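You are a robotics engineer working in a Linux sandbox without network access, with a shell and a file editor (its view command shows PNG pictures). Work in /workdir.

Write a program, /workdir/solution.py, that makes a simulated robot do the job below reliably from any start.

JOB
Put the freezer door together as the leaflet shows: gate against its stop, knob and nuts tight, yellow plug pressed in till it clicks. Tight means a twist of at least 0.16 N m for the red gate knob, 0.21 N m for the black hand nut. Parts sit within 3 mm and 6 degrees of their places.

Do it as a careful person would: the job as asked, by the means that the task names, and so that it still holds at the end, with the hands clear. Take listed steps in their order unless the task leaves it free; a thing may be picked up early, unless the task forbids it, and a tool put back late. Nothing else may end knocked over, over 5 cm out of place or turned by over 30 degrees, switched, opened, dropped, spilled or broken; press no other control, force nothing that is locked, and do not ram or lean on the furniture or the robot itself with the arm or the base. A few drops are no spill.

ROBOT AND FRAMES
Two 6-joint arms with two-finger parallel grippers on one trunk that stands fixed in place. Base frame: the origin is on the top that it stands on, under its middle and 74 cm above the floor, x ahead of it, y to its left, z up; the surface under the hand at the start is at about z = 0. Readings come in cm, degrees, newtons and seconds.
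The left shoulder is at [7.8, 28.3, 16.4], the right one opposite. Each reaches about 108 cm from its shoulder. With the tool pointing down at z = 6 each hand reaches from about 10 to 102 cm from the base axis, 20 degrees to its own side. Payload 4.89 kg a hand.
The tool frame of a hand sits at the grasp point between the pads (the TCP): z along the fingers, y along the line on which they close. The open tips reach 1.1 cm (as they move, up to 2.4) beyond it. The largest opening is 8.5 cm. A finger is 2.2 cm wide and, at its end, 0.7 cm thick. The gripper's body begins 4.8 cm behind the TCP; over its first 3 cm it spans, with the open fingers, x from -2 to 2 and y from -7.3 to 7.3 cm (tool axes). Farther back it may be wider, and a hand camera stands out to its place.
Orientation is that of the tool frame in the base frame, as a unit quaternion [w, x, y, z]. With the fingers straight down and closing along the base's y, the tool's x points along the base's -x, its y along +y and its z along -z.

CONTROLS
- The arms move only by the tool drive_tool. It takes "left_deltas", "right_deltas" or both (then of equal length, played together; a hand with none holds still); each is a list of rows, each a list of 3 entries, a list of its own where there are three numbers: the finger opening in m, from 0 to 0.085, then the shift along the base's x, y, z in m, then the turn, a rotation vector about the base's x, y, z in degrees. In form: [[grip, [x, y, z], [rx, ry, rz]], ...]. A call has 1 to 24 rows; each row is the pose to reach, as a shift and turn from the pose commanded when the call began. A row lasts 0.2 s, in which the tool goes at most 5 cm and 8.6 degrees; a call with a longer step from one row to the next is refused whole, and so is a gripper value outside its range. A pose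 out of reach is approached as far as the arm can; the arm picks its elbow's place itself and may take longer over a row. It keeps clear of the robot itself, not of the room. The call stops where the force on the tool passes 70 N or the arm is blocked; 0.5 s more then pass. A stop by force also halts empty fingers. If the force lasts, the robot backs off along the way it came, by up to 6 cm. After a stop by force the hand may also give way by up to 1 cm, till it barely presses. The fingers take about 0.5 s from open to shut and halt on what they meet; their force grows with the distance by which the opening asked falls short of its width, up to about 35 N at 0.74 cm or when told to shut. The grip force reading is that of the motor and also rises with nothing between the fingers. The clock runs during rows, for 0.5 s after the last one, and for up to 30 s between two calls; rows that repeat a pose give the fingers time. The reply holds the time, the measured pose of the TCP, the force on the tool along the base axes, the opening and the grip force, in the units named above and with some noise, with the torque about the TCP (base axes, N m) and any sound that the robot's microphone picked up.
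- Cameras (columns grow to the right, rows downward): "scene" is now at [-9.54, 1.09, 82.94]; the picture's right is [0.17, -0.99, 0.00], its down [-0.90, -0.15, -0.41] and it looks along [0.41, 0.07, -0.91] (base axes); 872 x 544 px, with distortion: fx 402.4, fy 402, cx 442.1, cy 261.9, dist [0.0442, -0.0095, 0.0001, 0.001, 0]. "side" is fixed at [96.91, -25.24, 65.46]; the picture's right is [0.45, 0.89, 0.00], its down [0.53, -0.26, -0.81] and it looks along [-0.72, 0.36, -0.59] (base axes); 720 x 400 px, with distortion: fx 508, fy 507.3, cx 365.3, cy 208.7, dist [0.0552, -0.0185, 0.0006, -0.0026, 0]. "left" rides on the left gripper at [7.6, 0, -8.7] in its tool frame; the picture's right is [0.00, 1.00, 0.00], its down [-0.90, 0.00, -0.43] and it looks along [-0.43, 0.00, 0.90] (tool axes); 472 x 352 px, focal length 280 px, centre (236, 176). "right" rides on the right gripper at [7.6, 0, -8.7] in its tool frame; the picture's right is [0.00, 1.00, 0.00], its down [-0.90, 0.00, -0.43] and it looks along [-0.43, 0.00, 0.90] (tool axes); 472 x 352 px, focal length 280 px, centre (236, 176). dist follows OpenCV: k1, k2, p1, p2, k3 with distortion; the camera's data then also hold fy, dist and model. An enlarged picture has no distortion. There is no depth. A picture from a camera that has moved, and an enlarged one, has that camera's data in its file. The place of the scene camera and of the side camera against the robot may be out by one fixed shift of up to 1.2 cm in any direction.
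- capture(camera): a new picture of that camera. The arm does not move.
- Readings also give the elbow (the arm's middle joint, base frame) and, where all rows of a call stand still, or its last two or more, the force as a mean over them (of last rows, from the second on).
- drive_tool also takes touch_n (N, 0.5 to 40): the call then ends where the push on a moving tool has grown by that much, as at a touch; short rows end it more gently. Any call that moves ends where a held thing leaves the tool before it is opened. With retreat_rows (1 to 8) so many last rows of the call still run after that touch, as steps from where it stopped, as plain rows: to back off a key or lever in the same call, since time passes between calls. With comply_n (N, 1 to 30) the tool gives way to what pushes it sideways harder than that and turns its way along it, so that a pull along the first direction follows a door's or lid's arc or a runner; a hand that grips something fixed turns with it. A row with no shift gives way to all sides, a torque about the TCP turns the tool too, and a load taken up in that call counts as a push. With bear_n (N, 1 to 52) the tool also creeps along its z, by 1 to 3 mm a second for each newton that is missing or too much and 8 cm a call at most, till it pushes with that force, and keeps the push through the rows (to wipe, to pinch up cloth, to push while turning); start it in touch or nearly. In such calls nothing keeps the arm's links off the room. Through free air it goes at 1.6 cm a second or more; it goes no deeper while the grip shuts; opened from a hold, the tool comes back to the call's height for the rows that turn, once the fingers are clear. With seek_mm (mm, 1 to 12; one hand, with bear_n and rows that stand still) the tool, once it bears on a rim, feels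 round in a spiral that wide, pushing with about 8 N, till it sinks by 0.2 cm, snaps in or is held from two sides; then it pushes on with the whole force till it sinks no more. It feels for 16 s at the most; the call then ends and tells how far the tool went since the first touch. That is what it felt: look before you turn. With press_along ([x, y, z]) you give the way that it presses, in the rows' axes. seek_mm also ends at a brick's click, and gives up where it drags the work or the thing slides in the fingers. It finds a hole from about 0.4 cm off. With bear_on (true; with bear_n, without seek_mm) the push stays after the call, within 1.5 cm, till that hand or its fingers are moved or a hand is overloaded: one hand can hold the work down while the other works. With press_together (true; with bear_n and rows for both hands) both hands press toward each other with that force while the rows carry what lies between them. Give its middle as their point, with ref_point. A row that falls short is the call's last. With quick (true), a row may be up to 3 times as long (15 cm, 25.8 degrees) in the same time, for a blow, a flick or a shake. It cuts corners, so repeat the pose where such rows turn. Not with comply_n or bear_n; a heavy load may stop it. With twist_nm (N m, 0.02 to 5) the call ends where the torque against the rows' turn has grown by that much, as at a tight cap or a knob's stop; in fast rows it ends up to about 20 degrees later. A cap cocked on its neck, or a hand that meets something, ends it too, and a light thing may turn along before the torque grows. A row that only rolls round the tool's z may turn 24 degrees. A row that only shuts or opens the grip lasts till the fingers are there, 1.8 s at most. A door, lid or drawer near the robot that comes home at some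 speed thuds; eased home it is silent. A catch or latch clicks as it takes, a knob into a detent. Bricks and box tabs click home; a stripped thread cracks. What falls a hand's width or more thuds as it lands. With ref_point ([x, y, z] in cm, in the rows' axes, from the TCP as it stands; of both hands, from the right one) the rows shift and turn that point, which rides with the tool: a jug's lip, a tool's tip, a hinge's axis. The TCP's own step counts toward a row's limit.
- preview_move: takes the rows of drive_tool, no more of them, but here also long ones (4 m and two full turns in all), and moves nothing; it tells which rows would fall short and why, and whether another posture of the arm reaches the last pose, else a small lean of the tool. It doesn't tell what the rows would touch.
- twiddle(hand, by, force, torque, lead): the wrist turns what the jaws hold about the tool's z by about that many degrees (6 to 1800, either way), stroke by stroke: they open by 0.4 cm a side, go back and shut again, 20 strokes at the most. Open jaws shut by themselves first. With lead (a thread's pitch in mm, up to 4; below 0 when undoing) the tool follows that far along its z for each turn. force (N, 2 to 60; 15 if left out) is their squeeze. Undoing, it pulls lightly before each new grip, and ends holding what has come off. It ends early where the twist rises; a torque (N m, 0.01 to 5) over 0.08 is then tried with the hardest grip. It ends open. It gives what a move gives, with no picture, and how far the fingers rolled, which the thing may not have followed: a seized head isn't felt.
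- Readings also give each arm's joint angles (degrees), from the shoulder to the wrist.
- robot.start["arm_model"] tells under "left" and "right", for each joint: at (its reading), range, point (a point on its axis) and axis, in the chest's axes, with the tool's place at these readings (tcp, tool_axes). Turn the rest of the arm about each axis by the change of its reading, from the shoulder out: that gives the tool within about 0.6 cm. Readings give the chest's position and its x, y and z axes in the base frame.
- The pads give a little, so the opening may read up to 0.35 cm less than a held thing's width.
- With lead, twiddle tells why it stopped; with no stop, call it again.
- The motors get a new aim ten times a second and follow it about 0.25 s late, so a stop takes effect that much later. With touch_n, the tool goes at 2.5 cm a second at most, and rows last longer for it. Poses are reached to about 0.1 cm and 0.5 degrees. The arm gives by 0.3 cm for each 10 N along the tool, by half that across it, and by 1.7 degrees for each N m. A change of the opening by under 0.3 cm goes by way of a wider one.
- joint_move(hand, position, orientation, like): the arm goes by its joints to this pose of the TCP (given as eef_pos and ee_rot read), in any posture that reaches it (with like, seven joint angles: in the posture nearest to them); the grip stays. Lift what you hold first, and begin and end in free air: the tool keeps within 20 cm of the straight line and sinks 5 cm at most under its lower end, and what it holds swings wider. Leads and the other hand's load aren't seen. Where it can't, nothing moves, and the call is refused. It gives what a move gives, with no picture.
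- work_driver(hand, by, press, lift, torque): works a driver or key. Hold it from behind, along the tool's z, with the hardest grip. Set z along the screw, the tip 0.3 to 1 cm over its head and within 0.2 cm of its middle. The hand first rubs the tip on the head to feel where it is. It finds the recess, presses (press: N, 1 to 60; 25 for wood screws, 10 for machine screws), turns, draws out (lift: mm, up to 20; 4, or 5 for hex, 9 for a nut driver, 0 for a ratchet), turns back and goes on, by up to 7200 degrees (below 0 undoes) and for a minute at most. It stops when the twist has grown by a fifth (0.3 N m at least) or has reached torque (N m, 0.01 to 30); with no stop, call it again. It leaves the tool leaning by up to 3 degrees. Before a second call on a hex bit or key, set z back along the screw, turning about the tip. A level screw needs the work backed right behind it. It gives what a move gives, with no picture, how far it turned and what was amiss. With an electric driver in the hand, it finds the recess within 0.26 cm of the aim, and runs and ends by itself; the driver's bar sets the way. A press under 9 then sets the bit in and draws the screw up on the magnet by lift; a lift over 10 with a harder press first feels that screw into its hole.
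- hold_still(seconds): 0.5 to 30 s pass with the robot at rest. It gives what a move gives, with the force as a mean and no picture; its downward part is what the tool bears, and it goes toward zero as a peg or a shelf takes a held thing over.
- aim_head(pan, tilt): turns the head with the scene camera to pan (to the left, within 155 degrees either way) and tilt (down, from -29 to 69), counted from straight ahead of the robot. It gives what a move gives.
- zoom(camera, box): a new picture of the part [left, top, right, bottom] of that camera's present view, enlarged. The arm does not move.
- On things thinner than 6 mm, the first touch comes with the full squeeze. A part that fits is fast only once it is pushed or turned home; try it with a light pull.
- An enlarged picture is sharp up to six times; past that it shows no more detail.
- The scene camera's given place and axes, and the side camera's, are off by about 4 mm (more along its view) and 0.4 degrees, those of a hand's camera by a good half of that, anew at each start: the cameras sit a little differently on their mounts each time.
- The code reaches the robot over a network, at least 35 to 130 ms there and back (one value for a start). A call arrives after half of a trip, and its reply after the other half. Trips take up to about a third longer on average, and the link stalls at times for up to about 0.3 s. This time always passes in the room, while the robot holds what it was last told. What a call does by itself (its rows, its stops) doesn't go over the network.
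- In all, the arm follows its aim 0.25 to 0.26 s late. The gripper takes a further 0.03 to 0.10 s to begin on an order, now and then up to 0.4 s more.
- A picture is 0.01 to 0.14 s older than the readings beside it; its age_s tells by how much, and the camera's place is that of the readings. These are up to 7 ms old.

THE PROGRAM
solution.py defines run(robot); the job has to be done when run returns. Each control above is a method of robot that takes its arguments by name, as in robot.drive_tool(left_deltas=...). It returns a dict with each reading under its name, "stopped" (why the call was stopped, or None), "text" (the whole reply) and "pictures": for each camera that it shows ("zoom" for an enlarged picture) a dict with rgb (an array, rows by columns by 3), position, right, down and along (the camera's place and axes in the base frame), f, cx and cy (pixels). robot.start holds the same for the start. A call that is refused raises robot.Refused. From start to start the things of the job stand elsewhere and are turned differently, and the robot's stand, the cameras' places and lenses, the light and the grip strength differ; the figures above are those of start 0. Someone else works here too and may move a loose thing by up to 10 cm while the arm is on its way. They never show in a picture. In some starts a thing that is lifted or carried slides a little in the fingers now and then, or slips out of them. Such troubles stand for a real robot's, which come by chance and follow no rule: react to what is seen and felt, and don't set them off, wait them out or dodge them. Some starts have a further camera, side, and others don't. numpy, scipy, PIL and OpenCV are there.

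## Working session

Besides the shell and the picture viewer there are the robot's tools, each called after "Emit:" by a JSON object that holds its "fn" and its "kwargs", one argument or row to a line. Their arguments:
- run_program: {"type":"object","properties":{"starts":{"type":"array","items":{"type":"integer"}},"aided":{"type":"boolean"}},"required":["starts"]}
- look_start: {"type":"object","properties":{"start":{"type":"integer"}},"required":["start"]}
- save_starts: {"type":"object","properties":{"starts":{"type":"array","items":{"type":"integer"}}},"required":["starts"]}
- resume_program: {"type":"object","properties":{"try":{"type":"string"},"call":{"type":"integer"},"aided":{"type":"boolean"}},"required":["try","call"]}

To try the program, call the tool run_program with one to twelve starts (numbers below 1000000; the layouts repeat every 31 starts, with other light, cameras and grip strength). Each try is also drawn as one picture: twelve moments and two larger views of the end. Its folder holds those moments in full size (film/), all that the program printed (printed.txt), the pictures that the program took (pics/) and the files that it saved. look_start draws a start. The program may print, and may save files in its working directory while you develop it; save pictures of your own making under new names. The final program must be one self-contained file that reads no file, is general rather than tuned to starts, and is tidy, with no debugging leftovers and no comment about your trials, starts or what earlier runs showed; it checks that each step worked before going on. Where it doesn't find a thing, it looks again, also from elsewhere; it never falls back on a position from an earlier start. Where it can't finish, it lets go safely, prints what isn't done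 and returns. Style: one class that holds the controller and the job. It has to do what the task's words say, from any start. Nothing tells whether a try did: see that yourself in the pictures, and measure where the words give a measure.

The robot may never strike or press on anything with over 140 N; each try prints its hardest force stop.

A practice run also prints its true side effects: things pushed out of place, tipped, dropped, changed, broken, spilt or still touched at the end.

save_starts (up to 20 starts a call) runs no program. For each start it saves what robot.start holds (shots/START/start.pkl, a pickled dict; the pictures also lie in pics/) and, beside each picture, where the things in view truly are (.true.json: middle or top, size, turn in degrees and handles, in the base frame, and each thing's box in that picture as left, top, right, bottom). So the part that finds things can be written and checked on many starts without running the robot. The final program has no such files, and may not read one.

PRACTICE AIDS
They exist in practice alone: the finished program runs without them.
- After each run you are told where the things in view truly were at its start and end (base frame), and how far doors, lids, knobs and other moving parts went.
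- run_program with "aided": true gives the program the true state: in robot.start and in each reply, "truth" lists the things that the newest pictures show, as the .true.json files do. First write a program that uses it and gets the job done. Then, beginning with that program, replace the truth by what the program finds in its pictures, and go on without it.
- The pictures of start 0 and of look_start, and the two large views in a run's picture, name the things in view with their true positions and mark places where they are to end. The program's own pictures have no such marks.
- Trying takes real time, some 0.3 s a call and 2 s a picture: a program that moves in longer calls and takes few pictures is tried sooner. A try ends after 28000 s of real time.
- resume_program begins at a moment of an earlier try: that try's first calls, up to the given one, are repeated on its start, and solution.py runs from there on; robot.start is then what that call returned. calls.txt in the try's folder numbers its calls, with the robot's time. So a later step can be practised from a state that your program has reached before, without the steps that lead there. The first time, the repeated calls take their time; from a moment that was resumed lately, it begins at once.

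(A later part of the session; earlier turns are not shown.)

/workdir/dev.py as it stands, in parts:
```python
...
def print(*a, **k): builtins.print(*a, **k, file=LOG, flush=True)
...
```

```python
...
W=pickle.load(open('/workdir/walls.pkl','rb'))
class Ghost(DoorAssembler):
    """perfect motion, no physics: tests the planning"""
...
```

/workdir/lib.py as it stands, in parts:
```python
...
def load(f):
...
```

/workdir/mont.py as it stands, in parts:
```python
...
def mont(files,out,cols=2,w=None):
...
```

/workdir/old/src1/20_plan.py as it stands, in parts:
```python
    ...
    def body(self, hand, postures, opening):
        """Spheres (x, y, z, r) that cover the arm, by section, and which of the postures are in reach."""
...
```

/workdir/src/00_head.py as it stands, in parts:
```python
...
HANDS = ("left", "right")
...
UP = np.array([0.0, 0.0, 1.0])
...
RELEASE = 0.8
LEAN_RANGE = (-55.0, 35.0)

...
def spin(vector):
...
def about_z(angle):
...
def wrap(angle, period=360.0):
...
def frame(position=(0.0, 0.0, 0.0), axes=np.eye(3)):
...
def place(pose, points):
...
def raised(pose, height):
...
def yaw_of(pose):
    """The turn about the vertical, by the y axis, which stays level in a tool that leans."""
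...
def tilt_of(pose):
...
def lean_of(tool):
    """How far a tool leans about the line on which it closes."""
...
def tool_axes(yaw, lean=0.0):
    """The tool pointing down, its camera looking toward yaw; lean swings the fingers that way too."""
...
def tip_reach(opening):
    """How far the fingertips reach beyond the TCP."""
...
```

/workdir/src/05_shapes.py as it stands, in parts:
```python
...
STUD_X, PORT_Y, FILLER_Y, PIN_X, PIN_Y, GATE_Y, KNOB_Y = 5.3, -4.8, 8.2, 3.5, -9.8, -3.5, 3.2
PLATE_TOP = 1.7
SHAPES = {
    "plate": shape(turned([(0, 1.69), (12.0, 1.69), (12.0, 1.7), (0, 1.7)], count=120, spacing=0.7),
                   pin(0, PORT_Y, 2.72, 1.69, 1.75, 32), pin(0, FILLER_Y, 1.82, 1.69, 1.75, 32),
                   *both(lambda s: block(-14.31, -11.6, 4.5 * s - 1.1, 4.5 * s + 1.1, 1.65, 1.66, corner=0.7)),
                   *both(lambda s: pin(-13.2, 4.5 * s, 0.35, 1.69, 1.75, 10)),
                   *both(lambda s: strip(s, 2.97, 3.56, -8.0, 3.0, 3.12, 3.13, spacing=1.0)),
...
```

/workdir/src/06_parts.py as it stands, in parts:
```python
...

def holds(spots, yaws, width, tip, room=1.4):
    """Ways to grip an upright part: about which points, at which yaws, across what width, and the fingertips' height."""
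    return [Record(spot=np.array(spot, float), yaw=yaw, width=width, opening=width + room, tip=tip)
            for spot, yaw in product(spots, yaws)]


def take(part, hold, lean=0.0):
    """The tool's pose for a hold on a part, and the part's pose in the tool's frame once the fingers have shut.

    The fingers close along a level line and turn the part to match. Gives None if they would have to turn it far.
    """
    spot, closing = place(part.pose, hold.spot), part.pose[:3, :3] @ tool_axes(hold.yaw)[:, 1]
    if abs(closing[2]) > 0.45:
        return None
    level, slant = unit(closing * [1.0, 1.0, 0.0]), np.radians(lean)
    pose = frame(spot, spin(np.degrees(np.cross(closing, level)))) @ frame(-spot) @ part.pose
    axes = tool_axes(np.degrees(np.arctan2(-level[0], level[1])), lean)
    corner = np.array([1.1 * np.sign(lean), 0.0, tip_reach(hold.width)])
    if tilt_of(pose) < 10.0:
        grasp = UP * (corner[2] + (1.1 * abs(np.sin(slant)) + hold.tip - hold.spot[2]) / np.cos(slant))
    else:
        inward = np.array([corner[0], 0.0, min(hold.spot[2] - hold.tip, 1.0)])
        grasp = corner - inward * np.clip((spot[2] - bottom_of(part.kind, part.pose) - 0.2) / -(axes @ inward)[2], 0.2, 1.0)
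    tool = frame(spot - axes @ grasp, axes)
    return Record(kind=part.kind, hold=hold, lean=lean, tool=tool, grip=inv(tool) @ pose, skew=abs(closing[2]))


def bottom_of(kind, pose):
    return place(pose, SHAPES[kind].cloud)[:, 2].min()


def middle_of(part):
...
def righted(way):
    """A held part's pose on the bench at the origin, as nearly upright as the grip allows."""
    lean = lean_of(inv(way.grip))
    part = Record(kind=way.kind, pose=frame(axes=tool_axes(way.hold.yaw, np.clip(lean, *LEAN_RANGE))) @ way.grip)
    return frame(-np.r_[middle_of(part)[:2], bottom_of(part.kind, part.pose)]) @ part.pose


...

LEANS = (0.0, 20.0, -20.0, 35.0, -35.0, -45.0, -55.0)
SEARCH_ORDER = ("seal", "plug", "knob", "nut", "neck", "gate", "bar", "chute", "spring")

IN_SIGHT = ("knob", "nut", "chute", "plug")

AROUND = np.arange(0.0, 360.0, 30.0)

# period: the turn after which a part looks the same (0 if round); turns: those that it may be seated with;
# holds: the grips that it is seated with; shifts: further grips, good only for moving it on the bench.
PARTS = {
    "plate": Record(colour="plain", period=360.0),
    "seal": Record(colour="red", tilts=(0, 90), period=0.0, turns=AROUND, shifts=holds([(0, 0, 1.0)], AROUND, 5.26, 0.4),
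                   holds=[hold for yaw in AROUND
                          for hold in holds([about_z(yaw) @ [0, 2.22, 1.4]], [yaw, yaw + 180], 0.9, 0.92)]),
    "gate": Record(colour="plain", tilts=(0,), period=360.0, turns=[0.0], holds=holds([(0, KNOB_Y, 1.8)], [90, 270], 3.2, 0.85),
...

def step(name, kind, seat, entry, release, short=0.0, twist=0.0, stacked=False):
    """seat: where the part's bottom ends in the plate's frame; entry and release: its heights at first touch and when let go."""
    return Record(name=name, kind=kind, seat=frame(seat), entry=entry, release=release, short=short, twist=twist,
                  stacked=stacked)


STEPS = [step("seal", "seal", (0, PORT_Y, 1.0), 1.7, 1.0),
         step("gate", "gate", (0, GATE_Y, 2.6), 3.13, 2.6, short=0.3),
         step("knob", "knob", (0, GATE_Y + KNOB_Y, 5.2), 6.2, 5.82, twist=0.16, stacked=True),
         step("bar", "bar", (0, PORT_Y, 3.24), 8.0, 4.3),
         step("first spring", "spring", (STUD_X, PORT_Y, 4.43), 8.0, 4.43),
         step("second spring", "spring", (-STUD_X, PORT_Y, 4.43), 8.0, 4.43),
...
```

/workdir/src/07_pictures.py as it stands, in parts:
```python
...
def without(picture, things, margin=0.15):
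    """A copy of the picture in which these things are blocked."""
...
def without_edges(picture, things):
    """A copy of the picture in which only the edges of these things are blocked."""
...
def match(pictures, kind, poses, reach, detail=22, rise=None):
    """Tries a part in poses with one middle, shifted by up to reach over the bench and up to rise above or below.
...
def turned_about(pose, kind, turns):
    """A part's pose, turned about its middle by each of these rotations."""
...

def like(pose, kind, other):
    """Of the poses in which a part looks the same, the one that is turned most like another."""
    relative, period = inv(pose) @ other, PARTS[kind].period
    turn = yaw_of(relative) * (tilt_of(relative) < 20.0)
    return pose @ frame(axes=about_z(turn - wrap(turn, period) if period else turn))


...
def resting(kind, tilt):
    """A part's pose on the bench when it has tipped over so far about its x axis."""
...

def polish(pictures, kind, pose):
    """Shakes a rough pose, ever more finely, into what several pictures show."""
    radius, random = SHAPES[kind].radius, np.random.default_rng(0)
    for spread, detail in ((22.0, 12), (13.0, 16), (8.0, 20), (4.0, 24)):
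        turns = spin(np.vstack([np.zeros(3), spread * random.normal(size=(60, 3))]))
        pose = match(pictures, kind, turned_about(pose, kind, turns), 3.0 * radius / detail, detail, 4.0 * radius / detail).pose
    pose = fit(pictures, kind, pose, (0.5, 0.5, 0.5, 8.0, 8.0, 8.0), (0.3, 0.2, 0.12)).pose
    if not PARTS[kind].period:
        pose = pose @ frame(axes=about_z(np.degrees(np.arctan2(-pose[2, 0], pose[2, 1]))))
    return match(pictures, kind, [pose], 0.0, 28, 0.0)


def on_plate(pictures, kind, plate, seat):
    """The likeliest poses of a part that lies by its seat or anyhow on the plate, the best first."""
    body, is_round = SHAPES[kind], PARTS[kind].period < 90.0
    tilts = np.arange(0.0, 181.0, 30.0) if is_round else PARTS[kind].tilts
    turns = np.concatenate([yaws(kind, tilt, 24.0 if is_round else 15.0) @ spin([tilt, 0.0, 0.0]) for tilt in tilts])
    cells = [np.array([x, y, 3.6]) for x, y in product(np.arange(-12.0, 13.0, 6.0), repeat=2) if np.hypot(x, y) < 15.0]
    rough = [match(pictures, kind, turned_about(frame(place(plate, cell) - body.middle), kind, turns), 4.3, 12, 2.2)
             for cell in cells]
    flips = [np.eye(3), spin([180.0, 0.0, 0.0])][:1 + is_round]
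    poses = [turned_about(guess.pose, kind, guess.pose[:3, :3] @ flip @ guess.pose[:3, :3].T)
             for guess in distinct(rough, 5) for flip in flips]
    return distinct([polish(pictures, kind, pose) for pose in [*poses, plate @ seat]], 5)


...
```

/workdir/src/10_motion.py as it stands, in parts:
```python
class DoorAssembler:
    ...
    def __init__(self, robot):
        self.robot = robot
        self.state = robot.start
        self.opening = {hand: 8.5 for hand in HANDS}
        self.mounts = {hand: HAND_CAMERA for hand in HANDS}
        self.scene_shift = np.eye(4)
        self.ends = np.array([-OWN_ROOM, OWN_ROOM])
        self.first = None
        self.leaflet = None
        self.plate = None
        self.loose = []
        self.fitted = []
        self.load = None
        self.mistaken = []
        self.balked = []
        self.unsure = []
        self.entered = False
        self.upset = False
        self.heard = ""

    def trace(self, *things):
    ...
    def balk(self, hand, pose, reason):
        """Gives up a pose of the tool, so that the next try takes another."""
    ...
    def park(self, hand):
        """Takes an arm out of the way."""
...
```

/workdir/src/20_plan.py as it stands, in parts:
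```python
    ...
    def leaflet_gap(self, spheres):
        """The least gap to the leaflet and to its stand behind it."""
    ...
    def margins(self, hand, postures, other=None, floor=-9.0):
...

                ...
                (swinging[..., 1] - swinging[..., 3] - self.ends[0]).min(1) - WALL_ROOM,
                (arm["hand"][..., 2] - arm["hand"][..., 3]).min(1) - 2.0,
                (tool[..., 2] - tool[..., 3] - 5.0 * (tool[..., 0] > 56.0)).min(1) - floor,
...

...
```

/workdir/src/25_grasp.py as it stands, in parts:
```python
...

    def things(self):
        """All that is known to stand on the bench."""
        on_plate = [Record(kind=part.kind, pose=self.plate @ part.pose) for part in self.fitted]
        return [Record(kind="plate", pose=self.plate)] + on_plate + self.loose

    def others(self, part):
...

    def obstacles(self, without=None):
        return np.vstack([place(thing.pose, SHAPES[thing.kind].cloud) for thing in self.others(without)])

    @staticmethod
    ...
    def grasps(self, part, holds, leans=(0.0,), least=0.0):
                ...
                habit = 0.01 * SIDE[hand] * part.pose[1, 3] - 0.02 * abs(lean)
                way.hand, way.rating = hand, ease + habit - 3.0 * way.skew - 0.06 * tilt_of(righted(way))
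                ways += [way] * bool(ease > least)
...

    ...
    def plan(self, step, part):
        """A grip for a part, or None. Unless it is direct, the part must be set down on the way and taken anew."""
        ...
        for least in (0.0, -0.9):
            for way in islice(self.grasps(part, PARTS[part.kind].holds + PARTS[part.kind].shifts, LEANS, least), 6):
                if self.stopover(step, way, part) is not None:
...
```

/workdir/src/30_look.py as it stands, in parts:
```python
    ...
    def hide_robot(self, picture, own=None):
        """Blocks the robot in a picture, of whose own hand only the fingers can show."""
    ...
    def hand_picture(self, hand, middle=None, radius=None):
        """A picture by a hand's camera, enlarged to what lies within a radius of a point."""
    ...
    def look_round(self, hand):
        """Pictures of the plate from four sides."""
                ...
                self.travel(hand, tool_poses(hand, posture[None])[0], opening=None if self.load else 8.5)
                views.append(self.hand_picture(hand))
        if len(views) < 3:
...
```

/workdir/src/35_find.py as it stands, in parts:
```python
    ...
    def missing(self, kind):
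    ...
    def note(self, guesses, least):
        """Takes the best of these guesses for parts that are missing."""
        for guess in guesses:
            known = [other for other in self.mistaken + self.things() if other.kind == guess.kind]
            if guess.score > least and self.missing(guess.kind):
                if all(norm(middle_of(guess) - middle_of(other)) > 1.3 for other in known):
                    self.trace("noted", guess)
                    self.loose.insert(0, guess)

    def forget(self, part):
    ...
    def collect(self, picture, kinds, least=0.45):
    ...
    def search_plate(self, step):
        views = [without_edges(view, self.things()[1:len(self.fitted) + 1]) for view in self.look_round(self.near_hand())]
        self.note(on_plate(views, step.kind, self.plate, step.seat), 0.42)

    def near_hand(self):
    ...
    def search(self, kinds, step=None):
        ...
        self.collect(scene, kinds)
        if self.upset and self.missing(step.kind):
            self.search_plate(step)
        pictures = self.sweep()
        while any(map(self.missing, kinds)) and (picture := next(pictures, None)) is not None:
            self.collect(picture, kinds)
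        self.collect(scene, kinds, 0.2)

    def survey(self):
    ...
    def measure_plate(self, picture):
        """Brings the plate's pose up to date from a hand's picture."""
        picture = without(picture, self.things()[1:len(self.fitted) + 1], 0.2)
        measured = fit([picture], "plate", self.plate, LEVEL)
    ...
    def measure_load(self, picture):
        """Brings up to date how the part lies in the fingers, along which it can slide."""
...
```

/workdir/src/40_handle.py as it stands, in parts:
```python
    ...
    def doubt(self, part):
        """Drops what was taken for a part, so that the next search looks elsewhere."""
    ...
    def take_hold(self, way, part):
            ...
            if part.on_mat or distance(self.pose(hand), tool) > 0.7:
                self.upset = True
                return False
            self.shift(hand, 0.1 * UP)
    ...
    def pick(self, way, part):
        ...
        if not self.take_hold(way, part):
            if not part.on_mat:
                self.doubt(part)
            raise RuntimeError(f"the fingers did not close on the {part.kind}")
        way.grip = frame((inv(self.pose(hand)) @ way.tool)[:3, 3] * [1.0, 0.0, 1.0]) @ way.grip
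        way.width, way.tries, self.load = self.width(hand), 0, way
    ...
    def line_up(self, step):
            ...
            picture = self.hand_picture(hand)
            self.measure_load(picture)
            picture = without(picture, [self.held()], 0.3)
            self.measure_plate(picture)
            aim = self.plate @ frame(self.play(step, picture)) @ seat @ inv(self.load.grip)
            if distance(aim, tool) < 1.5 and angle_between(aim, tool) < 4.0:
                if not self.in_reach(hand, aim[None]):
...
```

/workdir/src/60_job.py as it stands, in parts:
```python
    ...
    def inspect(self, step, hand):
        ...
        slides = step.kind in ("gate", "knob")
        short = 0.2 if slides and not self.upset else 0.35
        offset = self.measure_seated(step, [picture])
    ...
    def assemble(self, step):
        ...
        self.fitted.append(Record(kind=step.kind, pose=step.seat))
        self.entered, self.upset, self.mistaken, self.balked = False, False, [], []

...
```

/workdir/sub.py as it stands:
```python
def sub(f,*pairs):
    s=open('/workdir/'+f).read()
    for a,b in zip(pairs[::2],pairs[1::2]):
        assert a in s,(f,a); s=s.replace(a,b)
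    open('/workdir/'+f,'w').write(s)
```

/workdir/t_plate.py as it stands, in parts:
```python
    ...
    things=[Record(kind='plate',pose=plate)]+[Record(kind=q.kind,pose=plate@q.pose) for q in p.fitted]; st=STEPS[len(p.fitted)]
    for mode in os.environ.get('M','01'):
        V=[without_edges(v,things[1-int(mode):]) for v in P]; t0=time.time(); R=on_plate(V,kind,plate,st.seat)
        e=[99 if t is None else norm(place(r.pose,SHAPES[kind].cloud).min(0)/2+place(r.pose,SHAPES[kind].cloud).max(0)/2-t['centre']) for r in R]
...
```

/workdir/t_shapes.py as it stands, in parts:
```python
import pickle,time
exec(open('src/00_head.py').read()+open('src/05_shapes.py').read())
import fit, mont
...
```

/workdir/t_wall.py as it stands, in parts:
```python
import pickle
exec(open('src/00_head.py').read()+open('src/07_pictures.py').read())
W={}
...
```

```bash
cd /workdir && cat > e1.py <<'EOF'
from sub import sub
sub('src/00_head.py','LEAN_RANGE = (-55.0, 35.0)','LEAN_RANGE = (-50.0, 40.0)')
sub('src/06_parts.py','LEANS = (0.0, 20.0, -20.0, 35.0, -35.0, -45.0, -55.0)','LEANS = (0.0, 20.0, -20.0, 30.0, 40.0, -35.0, -45.0, -50.0, -55.0)',
'''IN_SIGHT = (''','''REVERSIBLE = ("seal", "spring")
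IN_SIGHT = (''')
sub('src/20_plan.py','(arm["hand"][..., 2] - arm["hand"][..., 3]).min(1) - 2.0','(arm["hand"][..., 2] - arm["hand"][..., 3]).min(1) - 1.2')
sub('src/07_pictures.py',
'''    if not PARTS[kind].period:
        pose = pose @''','''    if kind in REVERSIBLE and tilt_of(pose) > 90.0:
        pose = flipped(pose, kind)
    if not PARTS[kind].period:
        pose = pose @''',
'''def like(pose''','''def flipped(pose, kind):
    return turned_about(pose, kind, spin(180.0 * pose[:3, 0]))


def like(pose''',
'''def on_plate(pictures, kind, plate, seat):
    """The likeliest poses of a part that lies by its seat or anyhow on the plate, the best first."""
''','''def is_borne(part, plate, points, slack):
    """Whether a part rests on the bench, on the plate or on these points, and has not sunk into the plate."""
    cloud = place(part.pose, SHAPES[part.kind].cloud)
    lowest = (cloud[:, 2] - PLATE_TOP * (norm((cloud - plate[:3, 3])[:, :2], axis=1) < 11.5)).min()
    return lowest > -0.4 - slack and min(lowest, norm(cloud[::5, None] - points, axis=2).min()) < slack


def on_plate(pictures, kind, plate, seat, points):
    """The likeliest poses of a part that lies by its seat or anyhow among these points of the door, the best first."""
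''',
'''    cells = [np.array([x, y, 3.6]) for x, y in product(np.arange(-12.0, 13.0, 6.0), repeat=2) if np.hypot(x, y) < 15.0]
    rough = [match(pictures, kind, turned_about(frame(place(plate, cell) - body.middle), kind, turns), 4.3, 12, 2.2)
             for cell in cells]
    flips = [np.eye(3), spin([180.0, 0.0, 0.0])][:1 + is_round]
    poses = [turned_about(guess.pose, kind, guess.pose[:3, :3] @ flip @ guess.pose[:3, :3].T)
             for guess in distinct(rough, 5) for flip in flips]
    return distinct([polish(pictures, kind, pose) for pose in [*poses, plate @ seat]], 5)
''','''    thickness, rough = np.ptp(body.cloud, axis=0).min(), []
    for x, y in product(np.arange(-12.0, 13.0, 6.0), repeat=2):
        cell = place(plate, np.array([x, y, 0.0]))
        low = thickness / 2 + PLATE_TOP * (np.hypot(x, y) < 9.0)
        high = min(points[norm((points - cell)[:, :2], axis=1) < 6.0, 2].max(initial=0.0), 5.0) + min(body.radius, 2.5)
        pose = frame(cell + (low + high) / 2 * UP - body.middle)
        rough.append(match(pictures, kind, turned_about(pose, kind, turns), 4.3, 12, abs(high - low) / 2))
    poses = [guess.pose for guess in distinct([guess for guess in rough if is_borne(guess, plate, points, 2.0)], 6)]
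    if is_round and kind not in REVERSIBLE:
        poses += [flipped(pose, kind) for pose in poses]
    guesses = [polish(pictures, kind, pose) for pose in [*poses, plate @ seat]]
    return distinct([guess for guess in guesses if is_borne(guess, plate, points, 0.5)], 5)
''')
sub('src/25_grasp.py',
'''    def things(self):
        """All that is known to stand on the bench."""
        on_plate = [Record(kind=part.kind, pose=self.plate @ part.pose) for part in self.fitted]
        return [Record(kind="plate", pose=self.plate)] + on_plate + self.loose
''','''    def door(self):
        """The plate and the parts that are fitted to it."""
        parts = [Record(kind=part.kind, pose=self.plate @ part.pose) for part in self.fitted]
        return [Record(kind="plate", pose=self.plate)] + parts

    def things(self):
        """All that is known to stand on the bench."""
        return self.door() + [part for part in self.loose if part.on_mat]
''',
'''    def obstacles(self, without=None):
        return np.vstack([place(thing.pose, SHAPES[thing.kind].cloud) for thing in self.others(without)])
''','''    def obstacles(self, without=None):
        return points_of(self.others(without))
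''',
'- 0.06 * tilt_of(righted(way))','- 0.12 * tilt_of(righted(way))',
'LEANS, least), 6):','LEANS, least), 12):')
sub('src/06_parts.py','''def bottom_of(kind, pose):''','''def points_of(things):
    return np.vstack([place(thing.pose, SHAPES[thing.kind].cloud) for thing in things])


def bottom_of(kind, pose):''')
sub('src/30_look.py','views.append(self.hand_picture(hand))','views.append(self.hide_robot(self.hand_picture(hand), hand))')
sub('src/35_find.py',
'''        """Takes the best of these guesses for parts that are missing."""
        for guess in guesses:
            known = [other for other in self.mistaken + self.things() if other.kind == guess.kind]
            if guess.score > least and self.missing(guess.kind):
                if all(norm(middle_of(guess) - middle_of(other)) > 1.3 for other in known):
                    self.trace("noted", guess)
                    self.loose.insert(0, guess)
''','''        """Takes the best of these guesses for parts that are missing. One that has come to nothing counts for less."""
        def repeats(guess, parts):
            return sum(part.kind == guess.kind and norm(middle_of(guess) - middle_of(part)) < 1.3 for part in parts)

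        def worth(guess):
            return guess.score - 0.15 * repeats(guess, self.mistaken)

        for guess in sorted(guesses, key=worth, reverse=True):
            if worth(guess) > least and self.missing(guess.kind) and not repeats(guess, self.door() + self.loose):
                self.trace("noted", guess)
                self.loose.insert(0, guess)
''',
'''        views = [without_edges(view, self.things()[1:len(self.fitted) + 1]) for view in self.look_round(self.near_hand())]
        self.note(on_plate(views, step.kind, self.plate, step.seat), 0.42)
''','''        """Looks for a step's part close by the plate, and gives guesses at how it may lie on it."""
        views = self.look_round(self.near_hand())
        for view in views:
            self.collect(view, [step.kind], 0.55)
        if not self.missing(step.kind):
            return []
        views = [without_edges(view, self.door()[1:]) for view in views]
        return on_plate(views, step.kind, self.plate, step.seat, points_of(self.door()))
''',
'''        if self.upset and self.missing(step.kind):
            self.search_plate(step)
        pictures''','''        strays = self.search_plate(step) if self.upset and self.missing(step.kind) else []
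        self.note(strays, 0.5)
        pictures''',
'''        self.collect(scene, kinds, 0.2)
''','''        self.note(strays, 0.35)
        self.collect(scene, kinds, 0.2)
''',
'picture = without(picture, self.things()[1:len(self.fitted) + 1], 0.2)','picture = without(picture, self.door()[1:], 0.2)')
sub('src/40_handle.py',
'''            if not part.on_mat:
                self.doubt(part)
            raise RuntimeError(f"the fingers did not close on the {part.kind}")
''','''            if not part.on_mat:
                self.doubt(part)
            self.balk(hand, way.tool, f"the fingers did not close on the {part.kind}")
''',
'''            self.measure_load(picture)
''','''            self.measure_load(picture)
            if place(self.load.grip, SHAPES[step.kind].cloud)[:, 2].min() > tip_reach(self.load.width) - 0.3:
                self.load.tries = 2
                raise RuntimeError(f"the {step.kind} is about to slip out")
''')
sub('src/60_job.py','short = 0.2 if slides and not self.upset else 0.35','short = 0.2 if slides and not self.repeated else 0.35',
'''            self.upset = True
            raise RuntimeError(f"the {step.name} does not sit''','''            self.upset = self.repeated = True
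            raise RuntimeError(f"the {step.name} does not sit''',
'self.entered, self.upset, self.mistaken, self.balked = False, False, [], []','self.entered, self.repeated, self.mistaken, self.balked = False, False, [], []')
sub('src/10_motion.py','''        self.upset = False
''','''        self.upset = False
        self.repeated = False
''')
sub('t_plate.py','R=on_plate(V,kind,plate,st.seat)','R=on_plate(V,kind,plate,st.seat,points_of(things))',"os.environ.get('M','01')","'0'")
EOF
python3 e1.py && ./mk.sh && ./py lint.py | tail -3; (./py t_plate.py 0 1 2 3 4 5 6 7 8 > g1.txt 2>&1 &) ; timeout 570 ./py t_plate.py 9 10 11 12 13 14 15 16 17 > g2.txt 2>&1; sleep 30; cat g1.txt g2.txt
```

```text
Dev clash set() undefined set()
{'loose', 'leaflet', 'plate', 'load'}
unknown set() unused {'run'}
0 0 bar 0 | * e0.1 t1 s0.69 b-0.3/0.1 |   e12.5 t48 s0.27 b-0.2/0.1 27s
1 0 nut 90 |   e21.1 t86 s0.33 b0.3/0.0 |   e31.2 t86 s0.30 b-0.6/0.1 |   e15.9 t79 s0.29 b-0.7/0.1 54s
2 0 knob 0 | * e0.2 t8 s0.71 b-0.2/0.0 |   e12.7 t99 s0.21 b-0.1/0.0 |   e19.1 t84 s0.19 b0.3/6.0 35s
3 0 nut 180 | * e0.1 t179 s0.48 b0.1/3.1 |   e19.1 t99 s0.36 b0.7/0.1 |   e17.9 t56 s0.24 b5.3/0.1 42s
4 0 nut 180 | * e0.1 t180 s0.70 b0.1/0.1 |   e12.8 t98 s0.35 b-0.6/0.0 |   e12.9 t85 s0.33 b0.2/0.0 35s
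5 0 neck 33 | * e0.2 t33 s0.45 b1.7/0.1 |   e2.7 t63 s0.38 b0.7/0.1 |   e9.0 t83 s0.26 b-0.6/0.0 49s
6 0 gate 0 | * e0.0 t0 s0.59 b0.9/0.0 12s
8 0 nut 38 | * e0.4 t39 s0.73 b0.1/0.2 |   e12.2 t93 s0.41 b-0.6/0.0 |   e12.2 t92 s0.39 b-1.9/0.0 32s
8 1 nut 38 | * e0.4 t39 s0.70 b0.1/0.2 |   e10.4 t49 s0.45 b5.0/6.0 |   e6.9 t84 s0.33 b2.5/0.9 58s
9 0 seal 0 | * e0.1 t1 s0.72 b-0.1/0.0 37s
10 0 seal None |   e99.0 t90 s0.62 b-0.0/5.2 31s
11 0 bar 11 | * e0.1 t11 s0.69 b-0.1/0.1 |   e9.4 t76 s0.38 b-0.6/0.0 16s
12 0 spring 0 | * e0.2 t4 s0.60 b0.1/0.2 |   e14.5 t85 s0.48 b-0.2/0.1 |   e12.2 t84 s0.42 b-0.9/0.1 38s
13 0 nut None |   e99.0 t112 s0.36 b-0.8/0.0 |   e99.0 t94 s0.28 b-0.6/0.0 |   e99.0 t31 s0.22 b4.8/0.0 34s
14 0 seal 161 | * e0.1 t18 s0.75 b-0.0/0.2 19s
15 0 gate 0 12s
16 0 spring 90 | * e0.1 t89 s0.57 b0.0/0.1 |   e9.9 t78 s0.48 b-0.2/0.1 |   e13.2 t88 s0.34 b0.8/0.1 34s
17 0 gate 0 | * e0.0 t0 s0.59 b0.9/0.0 |   e7.0 t11 s0.29 b0.5/0.0 15s
```

```bash
cd /workdir; tr -d '\0' < g1.txt | tail -4 | cut -c1-200; cat > t_p.py <<'EOF'
from lib import *
import mont
sets=pickle.load(open('sets.pkl','rb'))
F,kind,t=sets[15]; P=[load(f) for f in F]; p=P[-1]; plate=p.plate; print(t)
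things=[Record(kind='plate',pose=plate)]+[Record(kind=q.kind,pose=plate@q.pose) for q in p.fitted]; st=STEPS[len(p.fitted)]
V=[without_edges(v,things[1:]) for v in P]
import lib
o=polish
def pol(pics,kind,pose):
    r=o(pics,kind,pose); f=lambda q:(place(q,SHAPES[kind].middle)-t['centre'],'yaw%.0f tilt%.0f'%(wrap(yaw_of(q)-t['yaw']),tilt_of(q)))
    print(*f(pose),'->',*f(r.pose),'%.2f'%r.score); return r
lib.polish=pol
on_plate(V,kind,plate,st.seat,points_of(things))
mont.mont([v.rgb[:,:,::-1] for v in P],'pics/a.png',2,500)
EOF
./py t_p.py
```

```text
7 0 spring 0 | * e0.2 t7 s0.53 b-0.0/1.5 |   e17.1 t87 s0.49 b-0.3/0.0 |   e12.6 t76 s0.41 b-0.2/0.1 42s
8 0 nut 38 | * e0.4 t39 s0.73 b0.1/0.2 |   e12.2 t93 s0.41 b-0.7/0.0 |   e23.2 t107 s0.36 b-0.7/0.0 41s
8 0 nut 38 | * e0.4 t39 s0.73 b0.1/0.2 |   e12.2 t93 s0.41 b-0.6/0.0 |   e12.2 t92 s0.39 b-1.9/0.0 32s
8 1 nut 38 | * e0.4 t39 s0.70 b0.1/0.2 |   e10.4 t49 s0.45 b5.0/6.0 |   e6.9 t84 s0.33 b2.5/0.9 58s
{'name': 'white slide gate', 'centre': [22.1, -9.0, 3.5], 'size': [5.8, 9.2, 3.6], 'yaw': -89.0, 'tilt': 0, 'foot_top_z': [1.7, 5.3]}
[-0.13 -1.21 -1.43] yaw-1 tilt0 -> [-0.07  0.54 -1.14] yaw0 tilt34 0.47
[6.   2.32 0.13] yaw179 tilt0 -> [ 5.99  0.21 -2.18] yaw-171 tilt28 0.35
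[-1.26  7.53  0.13] yaw89 tilt0 -> [-1.2   7.6  -2.42] yaw99 tilt45 0.36
[ 5.67 10.65  0.13] yaw179 tilt0 -> [ 6.27 10.19 -1.01] yaw178 tilt19 0.40
[-0.4   2.6   1.15] yaw89 tilt0 -> [-0.93  3.09 -0.18] yaw91 tilt35 0.34
[ 1.68 11.19  2.  ] yaw-91 tilt0 -> [-1.27 10.85 -1.43] yaw-85 tilt34 0.34
[3.57 9.33 0.9 ] yaw-2 tilt0 -> [ 4.99  7.7  -1.47] yaw-11 tilt100 0.53
```

View /workdir/pics/a.png

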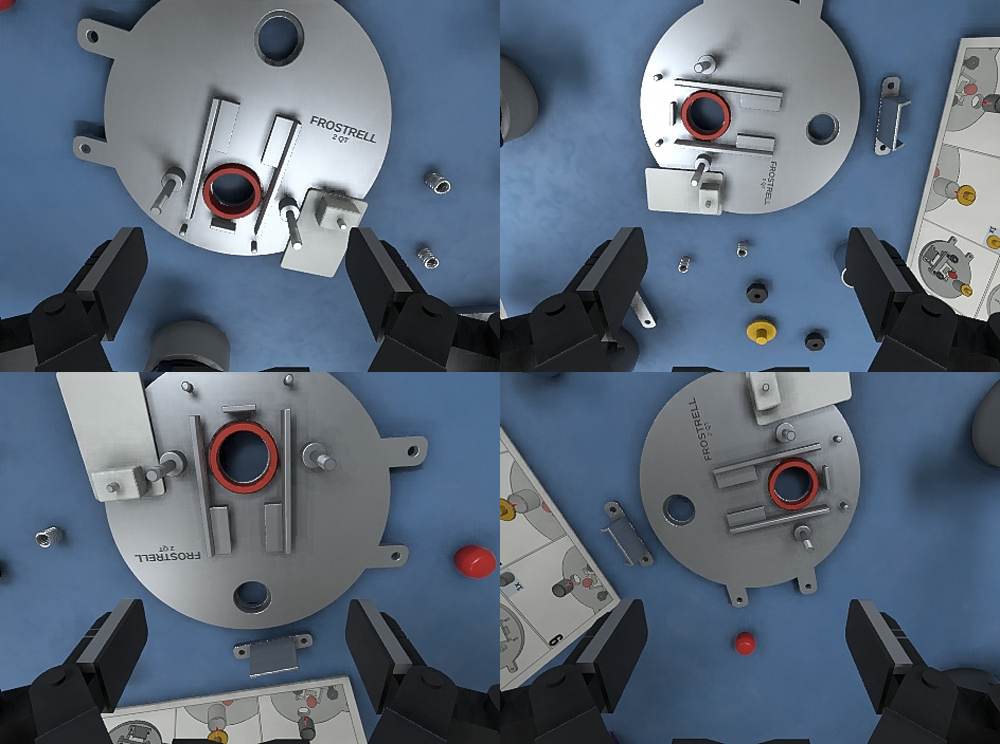

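```bash
cd /workdir && cat > e1.py <<'EOF'
from sub import sub
sub('src/07_pictures.py',
'''def polish(pictures, kind, pose):
    """Shakes a rough pose, ever more finely, into what several pictures show."""
    radius, random = SHAPES[kind].radius, np.random.default_rng(0)
    for spread, detail in ((22.0, 12), (13.0, 16), (8.0, 20), (4.0, 24)):
        turns = spin(np.vstack([np.zeros(3), spread * random.normal(size=(60, 3))]))
        pose = match(pictures, kind, turned_about(pose, kind, turns), 3.0 * radius / detail, detail, 4.0 * radius / detail).pose
''','''def headroom(kind, pose, plate):
    """How far a part is above the plate or the bench."""
    cloud = place(pose, SHAPES[kind].cloud)
    return (cloud[:, 2] - PLATE_TOP * (norm((cloud - plate[:3, 3])[:, :2], axis=1) < 11.5)).min()


def polish(pictures, kind, pose, plate):
    """Shakes a rough pose, ever more finely, into what several pictures show, and keeps it out of the plate."""
    radius, random = SHAPES[kind].radius, np.random.default_rng(0)
    for spread, detail in ((22.0, 12), (13.0, 16), (8.0, 20), (4.0, 24)):
        pitch, detail = min(radius, 3.0) / detail, int(detail * max(radius / 3.0, 1.0))
        turns = spin(np.vstack([np.zeros(3), spread * min(3.0 / radius, 1.0) * random.normal(size=(60, 3))]))
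        poses = [raised(shaken, max(4.0 * pitch - 0.4 - headroom(kind, shaken, plate), 0.0))
                 for shaken in turned_about(pose, kind, turns)]
        pose = match(pictures, kind, poses, 4.0 * pitch, detail, 3.9 * pitch).pose
''',
'''    cloud = place(part.pose, SHAPES[part.kind].cloud)
    lowest = (cloud[:, 2] - PLATE_TOP * (norm((cloud - plate[:3, 3])[:, :2], axis=1) < 11.5)).min()
    return lowest > -0.4 - slack and min(lowest, norm(cloud[::5, None] - points, axis=2).min()) < slack
''','''    cloud, lowest = place(part.pose, SHAPES[part.kind].cloud[::5]), headroom(part.kind, part.pose, plate)
    return lowest > -0.4 - slack and min(lowest, norm(cloud[:, None] - points, axis=2).min()) < slack
''','polish(pictures, kind, pose) for pose','polish(pictures, kind, pose, plate) for pose',
'''        rough.append(match(pictures, kind, turned_about(pose, kind, turns), 4.3, 12, abs(high - low) / 2))
''','''        detail = int(max(12, 3.0 * body.radius))
        rough.append(match(pictures, kind, turned_about(pose, kind, turns), 4.3, detail, abs(high - low) / 2))
''')
EOF
python3 e1.py; (./py t_plate.py 0 2 3 4 5 6 7 8 > g3.txt 2>&1 &) ; timeout 570 ./py t_plate.py 15 9 11 12 13 14 16 17 > g4.txt 2>&1; sleep 100; cat g3.txt g4.txt
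```

```text
0 0 bar 0 | * e0.1 t1 s0.70 b-0.3/0.1 |   e11.1 t7 s0.35 b-0.2/0.0 |   e18.0 t18 s0.29 b-0.5/0.1 19s
2 0 knob 0 | * e0.3 t12 s0.68 b-0.3/0.1 |   e12.7 t99 s0.21 b-0.1/0.0 |   e8.0 t99 s0.20 b-0.2/0.0 33s
3 0 nut 180 | * e0.1 t178 s0.47 b0.0/3.1 |   e19.1 t98 s0.37 b0.1/0.0 |   e14.2 t82 s0.34 b-0.2/0.0 42s
4 0 nut 180 | * e0.1 t180 s0.71 b0.1/0.1 |   e12.9 t85 s0.35 b-0.0/0.0 |   e8.2 t93 s0.30 b-0.8/0.1 42s
5 0 neck 33 | * e0.2 t33 s0.45 b1.7/0.1 |   e3.1 t63 s0.37 b0.5/0.0 |   e8.9 t99 s0.32 b-0.2/0.0 41s
6 0 gate 0 | * e0.0 t0 s0.58 b0.9/0.0 |   e6.3 t3 s0.36 b0.6/0.1 |   e6.8 t14 s0.30 b-0.7/0.0 12s
7 0 spring 0 | * e0.2 t8 s0.52 b-0.0/1.5 |   e17.1 t87 s0.49 b-0.2/0.1 |   e12.6 t76 s0.41 b-0.2/0.1 24s
8 0 nut 38 | * e0.4 t39 s0.73 b0.1/0.2 |   e12.2 t94 s0.39 b-0.7/0.1 |   e7.2 t79 s0.34 b0.4/0.1 60s
15 0 gate 0 | * e0.2 t1 s0.54 b-0.2/0.1 |   e12.0 t11 s0.40 b-0.8/0.1 |   e6.3 t6 s0.38 b-0.1/0.1 19s
9 0 seal 0 | * e0.1 t1 s0.72 b-0.1/0.1 |   e13.9 t81 s0.20 b-0.2/6.7 |   e10.0 t4 s0.00 b-0.2/0.0 21s
11 0 bar 11 | * e0.1 t11 s0.69 b-0.1/0.1 |   e12.2 t15 s0.37 b-0.3/0.0 |   e10.6 t17 s0.30 b-0.8/0.0 20s
12 0 spring 0 | * e0.2 t4 s0.59 b0.1/0.2 |   e14.5 t85 s0.47 b-0.2/0.0 |   e11.9 t85 s0.42 b0.2/0.1 36s
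13 0 nut None |   e99.0 t84 s0.33 b-0.2/0.1 |   e99.0 t102 s0.32 b0.4/0.0 |   e99.0 t68 s0.31 b-0.8/0.0 42s
14 0 seal 161 | * e0.1 t18 s0.75 b-0.0/0.2 |   e18.1 t87 s0.27 b0.2/8.0 |   e23.1 t85 s0.18 b-0.2/4.7 21s
16 0 spring 90 | * e0.1 t89 s0.57 b0.0/0.1 |   e9.9 t78 s0.48 b-0.2/0.1 |   e18.1 t67 s0.36 b-0.2/0.0 28s
17 0 gate 0 | * e0.0 t0 s0.59 b0.9/0.0 |   e4.3 t1 s0.34 b0.8/0.0 |   e6.7 t4 s0.34 b-0.6/0.0 12s
```

```bash
cd /workdir && cat > t_tip.py <<'EOF'
from ghost import *
def state(n,nf):
    g=Ghost(n)
    for h in HANDS: g.park(h)
    g.ends=W[n].copy()
    for st in STEPS[:nf]:
        g.forget(next(p for p in g.loose if p.kind==st.kind)); g.fitted.append(Record(kind=st.kind,pose=st.seat))
    g.forget(next(p for p in g.loose if p.kind==STEPS[nf].kind))
    return g
r=np.random.default_rng(int(sys.argv[1]))
for nf in map(int,sys.argv[2:]):
    st=STEPS[nf]; k=st.kind
    for tilt in PARTS[k].tilts:
        for where in ('mat','plate'):
            if tilt==0 and where=='mat': continue
            out=[]; t0=time.time()
            for _ in range(6):
                g=state(int(r.integers(21)),nf); pts=g.obstacles()
                for _ in range(999):
                    d=r.uniform(13,26) if where=='mat' else 11*np.sqrt(r.random())
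                    rest=Record(kind=k,pose=resting(k,tilt)); P=frame(g.plate[:3,3]+about_z(r.uniform(0,360))[:,0]*d+UP*1.7*(where=='plate'),about_z(r.uniform(0,360)))@frame(-middle_of(rest)*[1,1,0])@rest.pose
                    c=place(P,SHAPES[k].cloud)[::3]; m=place(P,SHAPES[k].middle); loc=place(inv(g.plate),m)
                    q=pts[pts[:,2]>1.8] if where=='plate' else pts
                    if norm(c[:,None,:2]-q[:,:2],axis=2).min()>.15 and norm(q[:,:2]-m[:2],axis=1).min()>.6 and not(abs(loc[0])<3.6 and -8.4<loc[1]<3) and norm(m[:2])>6+SHAPES[k].radius and min(norm(m[:2]-[6,42]),norm(m[:2]-[6,-42]))>10 and g.leaflet_gap(np.array([[[*m[:2],2,2]]]))[0]>0: break
                part=Record(kind=k,pose=P,on_mat=where=='mat'); g.loose.insert(0,part); w=g.plan(st,part)
                out.append('NONE%s'%loc[:2].round() if w is None else '%.0f>%.0f'%(w.lean,tilt_of(righted(w))))
            print(k,tilt,where,*out,'%.0fs'%(time.time()-t0),flush=True)
EOF
(timeout 560 ./py t_tip.py 1 0 1 2 3 4 8 > g3.txt 2>&1 &) ; timeout 560 ./py t_tip.py 1 6 9 10 > g4.txt 2>&1; sleep 10; cat g3.txt g4.txt
```

```text
seal 0 plate 0>0 0>0 0>0 0>0 0>0 0>0 50s
seal 90 mat -50>0 40>0 -50>0 40>0 -50>0 40>0 16s
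seal 90 plate 40>0 -50>0 -50>0 40>0 40>0 40>0 9s
gate 0 plate 0>0 0>0 0>0 -20>0 0>0 -20>0 21s
knob 0 plate 0>0 0>0 -45>0 20>0 -20>0 0>0 27s
knob 90 mat -35>75 -45>85 -45>5 30>10 -50>90 -45>5 12s
knob 90 plate 30>10 30>10 -55>95 40>0 40>0 40>0 9s
knob 180 mat -45>95 40>90 40>90 30>100 40>90 30>100 22s
knob 180 plate -55>85 -55>85 -55>85 -55>85 -55>85 -55>85 29s
bar 0 plate 0>0 -20>0 -20>0 0>0 0>0 0>0 19s
spring 0 plate 0>0 0>0 -35>0 0>0 0>0 -50>0 31s
spring 90 mat 20>20 -20>60 NONE[-10. -16.] 0>50 NONE[11. -7.] 40>0 7s
spring 90 plate 40>0 -55>95 40>0 40>0 NONE[ 6. -2.] 40>0 10s
chute 0 plate 0>0 0>0 0>0 0>0 0>0 0>0 20s
chute 90 mat -45>5 30>10 -35>15 40>0 20>20 -45>5 12s
chute 90 plate NONE[10. -4.] 40>0 40>0 20>20 -20>30 40>0 14s
chute -90 mat 40>0 -20>60 30>10 40>0 30>10 40>90 10s
chute -90 plate NONE[-10.  -2.] NONE[ 9. -3.] 40>0 -20>60 40>0 -20>30 19s
nut 0 plate 0>0 0>0 0>0 0>0 0>0 0>0 35s
nut 37 mat 30>0 0>0 0>0 0>0 0>0 0>0 15s
nut 37 plate 0>0 -50>33 0>0 0>0 0>0 0>0 27s
nut 90 mat 30>10 -20>60 -45>5 -45>5 -35>15 30>10 11s
nut 90 plate 40>0 40>0 20>20 40>0 NONE[-6. -8.] 0>40 13s
nut 180 mat 30>100 30>100 30>100 30>100 30>100 30>100 26s
nut 180 plate -55>85 -55>85 -55>85 -55>85 -55>85 -55>85 35s
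neck 0 plate 0>0 0>0 0>0 -20>0 0>0 0>0 53s
neck 90 mat -45>5 40>0 40>0 -45>5 20>70 40>0 20s
neck 90 plate -50>0 -20>30 -20>30 NONE[ 9. -1.] 40>0 30>10 24s
neck 180 mat 30>100 30>100 40>90 40>90 40>90 40>90 32s
neck 180 plate -55>85 -55>85 -55>85 -55>85 -55>85 -55>85 44s
plug 0 plate -20>0 0>0 0>0 0>0 0>0 0>0 74s
plug 134 mat 40>44 30>58 30>54 30>54 40>44 40>44 22s
plug 134 plate 30>54 20>64 20>64 0>88 -55>39 40>48 33s
```

```bash
cd /workdir && python3 - <<'EOF'
s=open('/workdir/src/06_parts.py').read()
a=s.index('# period: the turn'); b=s.index('def step(')
s=s[:a]+'''# tilts: how far a part may have tipped over on the bench; period: the turn after which it looks the same (0 if round);
# turns: those that it may be seated with; holds: the grips that seat it; shifts: grips that are good only for moving it.
PARTS = {
    "plate": Record(colour="plain", period=360.0),
    "seal": Record(colour="red", tilts=(0, 90), period=0.0, turns=AROUND,
                   holds=[hold for yaw in AROUND
                          for hold in holds([about_z(yaw) @ [0, 2.22, 1.4]], [yaw, yaw + 180], 0.9, 0.92)],
                   shifts=holds([(0, 0, 1.0)], AROUND, 5.26, 0.4)),
    "gate": Record(colour="plain", tilts=(0,), period=360.0, turns=[0.0],
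                   holds=holds([(0, KNOB_Y, 1.8)], [90, 270], 3.2, 0.85),
                   shifts=(holds([(0, KNOB_Y, 1.8)], [0, 180], 2.2, 0.85)
                           + holds([(0, -2.5, 0.4)], [90, 270], 5.8, 0.15))),
    "knob": Record(colour="red", tilts=(0, 90, 180), period=0.0, turns=AROUND,
                   holds=holds([(0, 0, 1.45)], AROUND, 2.9, 0.45), shifts=by_ends(2.9)),
    "bar": Record(colour="plain", tilts=(0,), period=180.0, turns=[0.0, 180.0],
                  holds=holds([(0, 0, 0.9)], [0, 180], 2.2, 0.6),
                  shifts=holds([(-3.5, 0, 0.8), (3.5, 0, 0.8)], [0, 180], 2.2, 0.25)),
    "spring": Record(colour="plain", tilts=(0, 90), period=0.0, turns=AROUND,
                     holds=holds([(0, 0, 1.2)], AROUND, 1.44, 0.45), shifts=by_ends(1.95)),
    "nut": Record(colour="plain", tilts=(0, 37, 90, 180), period=60.0, turns=AROUND,
                  holds=holds([(0, 0, 1.2)], AROUND, 3.15, 0.45), shifts=by_ends(1.78)),
    "chute": Record(colour="plain", tilts=(0, 90, -90), period=360.0, turns=[0.0],
                    holds=holds([(0, -0.75, 3.6)], [0, 180], 0.3, 2.2),
                    shifts=holds([(0, -0.3, 3.2)], [90, 270], 4.8, 1.9) + by_ends(4.97)),
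    "neck": Record(colour="plain", tilts=(0, 90, 180), period=0.0, turns=AROUND,
                   holds=holds([(0, 0, 3.0)], AROUND, 4.26, 1.6), shifts=by_ends(4.83)),
    "plug": Record(colour="yellow", tilts=(0, 134), period=0.0, turns=AROUND,
                   holds=holds([(0, 0, 2.0)], AROUND, 1.78, 1.3), shifts=holds([(0, 0, 0.9)], AROUND, 4.8, 0.2)),
}


'''+s[b:]
a=s.index('def holds('); b=s.index('def take(')
s=s[:a]+'''def holds(spots, yaws, width, tip):
    """Ways to grip an upright part: about which points, at which yaws, across what width, with the tips how high."""
    return [Record(spot=np.array(spot, float), yaw=yaw, across=about_z(yaw)[:, 1], width=width, opening=width + 1.4,
                   tip=tip) for spot, yaw in product(spots, yaws)]


def by_ends(height):
    """Ways to grip a part that lies on its side by its two ends."""
    return [Record(**{**vars(hold), "across": side * UP})
            for hold in holds([(0, 0, height / 2)], [0], height, 0.0) for side in (1.0, -1.0)]


'''+s[b:]
s=s.replace('part.pose[:3, :3] @ tool_axes(hold.yaw)[:, 1]','part.pose[:3, :3] @ hold.across')
s=s.replace('''    lean = lean_of(inv(way.grip))
    part = Record(kind=way.kind, pose=frame(axes=tool_axes(way.hold.yaw, np.clip(lean, *LEAN_RANGE))) @ way.grip)
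''','''    lean = way.lean if way.hold.across[2] else lean_of(inv(way.grip))
    part = Record(kind=way.kind, pose=frame(axes=tool_axes(way.hold.yaw, np.clip(lean, *LEAN_RANGE))) @ way.grip)
''')
open('/workdir/src/06_parts.py','w').write(s)
EOF
sed -i "s/            if tilt==0 and where=='mat': continue/            if abs(tilt)!=90: continue/; s/range(6):/range(10):/" t_tip.py
(timeout 560 ./py t_tip.py 2 4 5 8 > g3.txt 2>&1 &) ; timeout 560 ./py t_tip.py 2 2 6 7 9 > g4.txt 2>&1; sleep 10; cat g3.txt g4.txt
```

```text
spring 90 mat 30>10 40>0 30>10 20>20 40>0 30>10 30>10 20>20 -20>60 NONE[10. 22.] 22s
spring 90 plate 0>40 30>10 -45>90 30>10 -55>0 30>10 30>10 20>20 -20>30 0>90 22s
spring 90 mat -35>75 20>20 -20>30 30>10 -45>5 0>40 30>10 -20>60 40>0 -45>5 18s
spring 90 plate 0>90 40>0 0>90 20>20 -50>0 0>90 20>20 -50>0 40>0 40>0 23s
chute 90 mat 30>10 30>10 -50>0 30>10 30>10 0>90 0>40 -20>90 30>10 0>40 22s
chute 90 plate 40>0 -50>0 40>0 -20>60 -20>30 -20>30 40>0 40>0 20>20 20>20 34s
chute -90 mat -45>5 30>10 -45>5 0>40 -20>30 -20>30 40>0 30>10 40>0 40>0 20s
chute -90 plate 20>20 40>0 40>0 30>10 40>0 20>20 40>0 0>40 -50>0 40>0 32s
knob 90 mat 30>10 0>40 30>10 30>10 40>0 30>10 -50>90 20>20 30>10 40>0 26s
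knob 90 plate 30>10 -20>60 -50>0 -35>15 40>0 40>0 40>0 20>20 40>0 40>0 20s
nut 90 mat 0>50 -45>5 -50>0 0>90 0>50 40>0 -20>90 -20>30 20>90 -45>5 23s
nut 90 plate -50>0 40>0 40>0 0>90 30>10 30>10 30>10 0>40 30>10 40>0 26s
nut 90 mat 0>40 0>40 -45>5 20>20 40>0 40>0 -35>90 30>10 20>20 -35>15 19s
nut 90 plate 40>0 -50>0 0>90 40>0 40>0 40>0 20>70 0>40 40>0 0>40 28s
neck 90 mat 0>40 30>10 40>0 -20>30 30>10 30>10 -20>30 40>0 -45>5 -45>5 30s
neck 90 plate -20>30 30>10 -50>0 -50>0 0>90 40>0 40>0 40>0 0>40 0>40 35s
```

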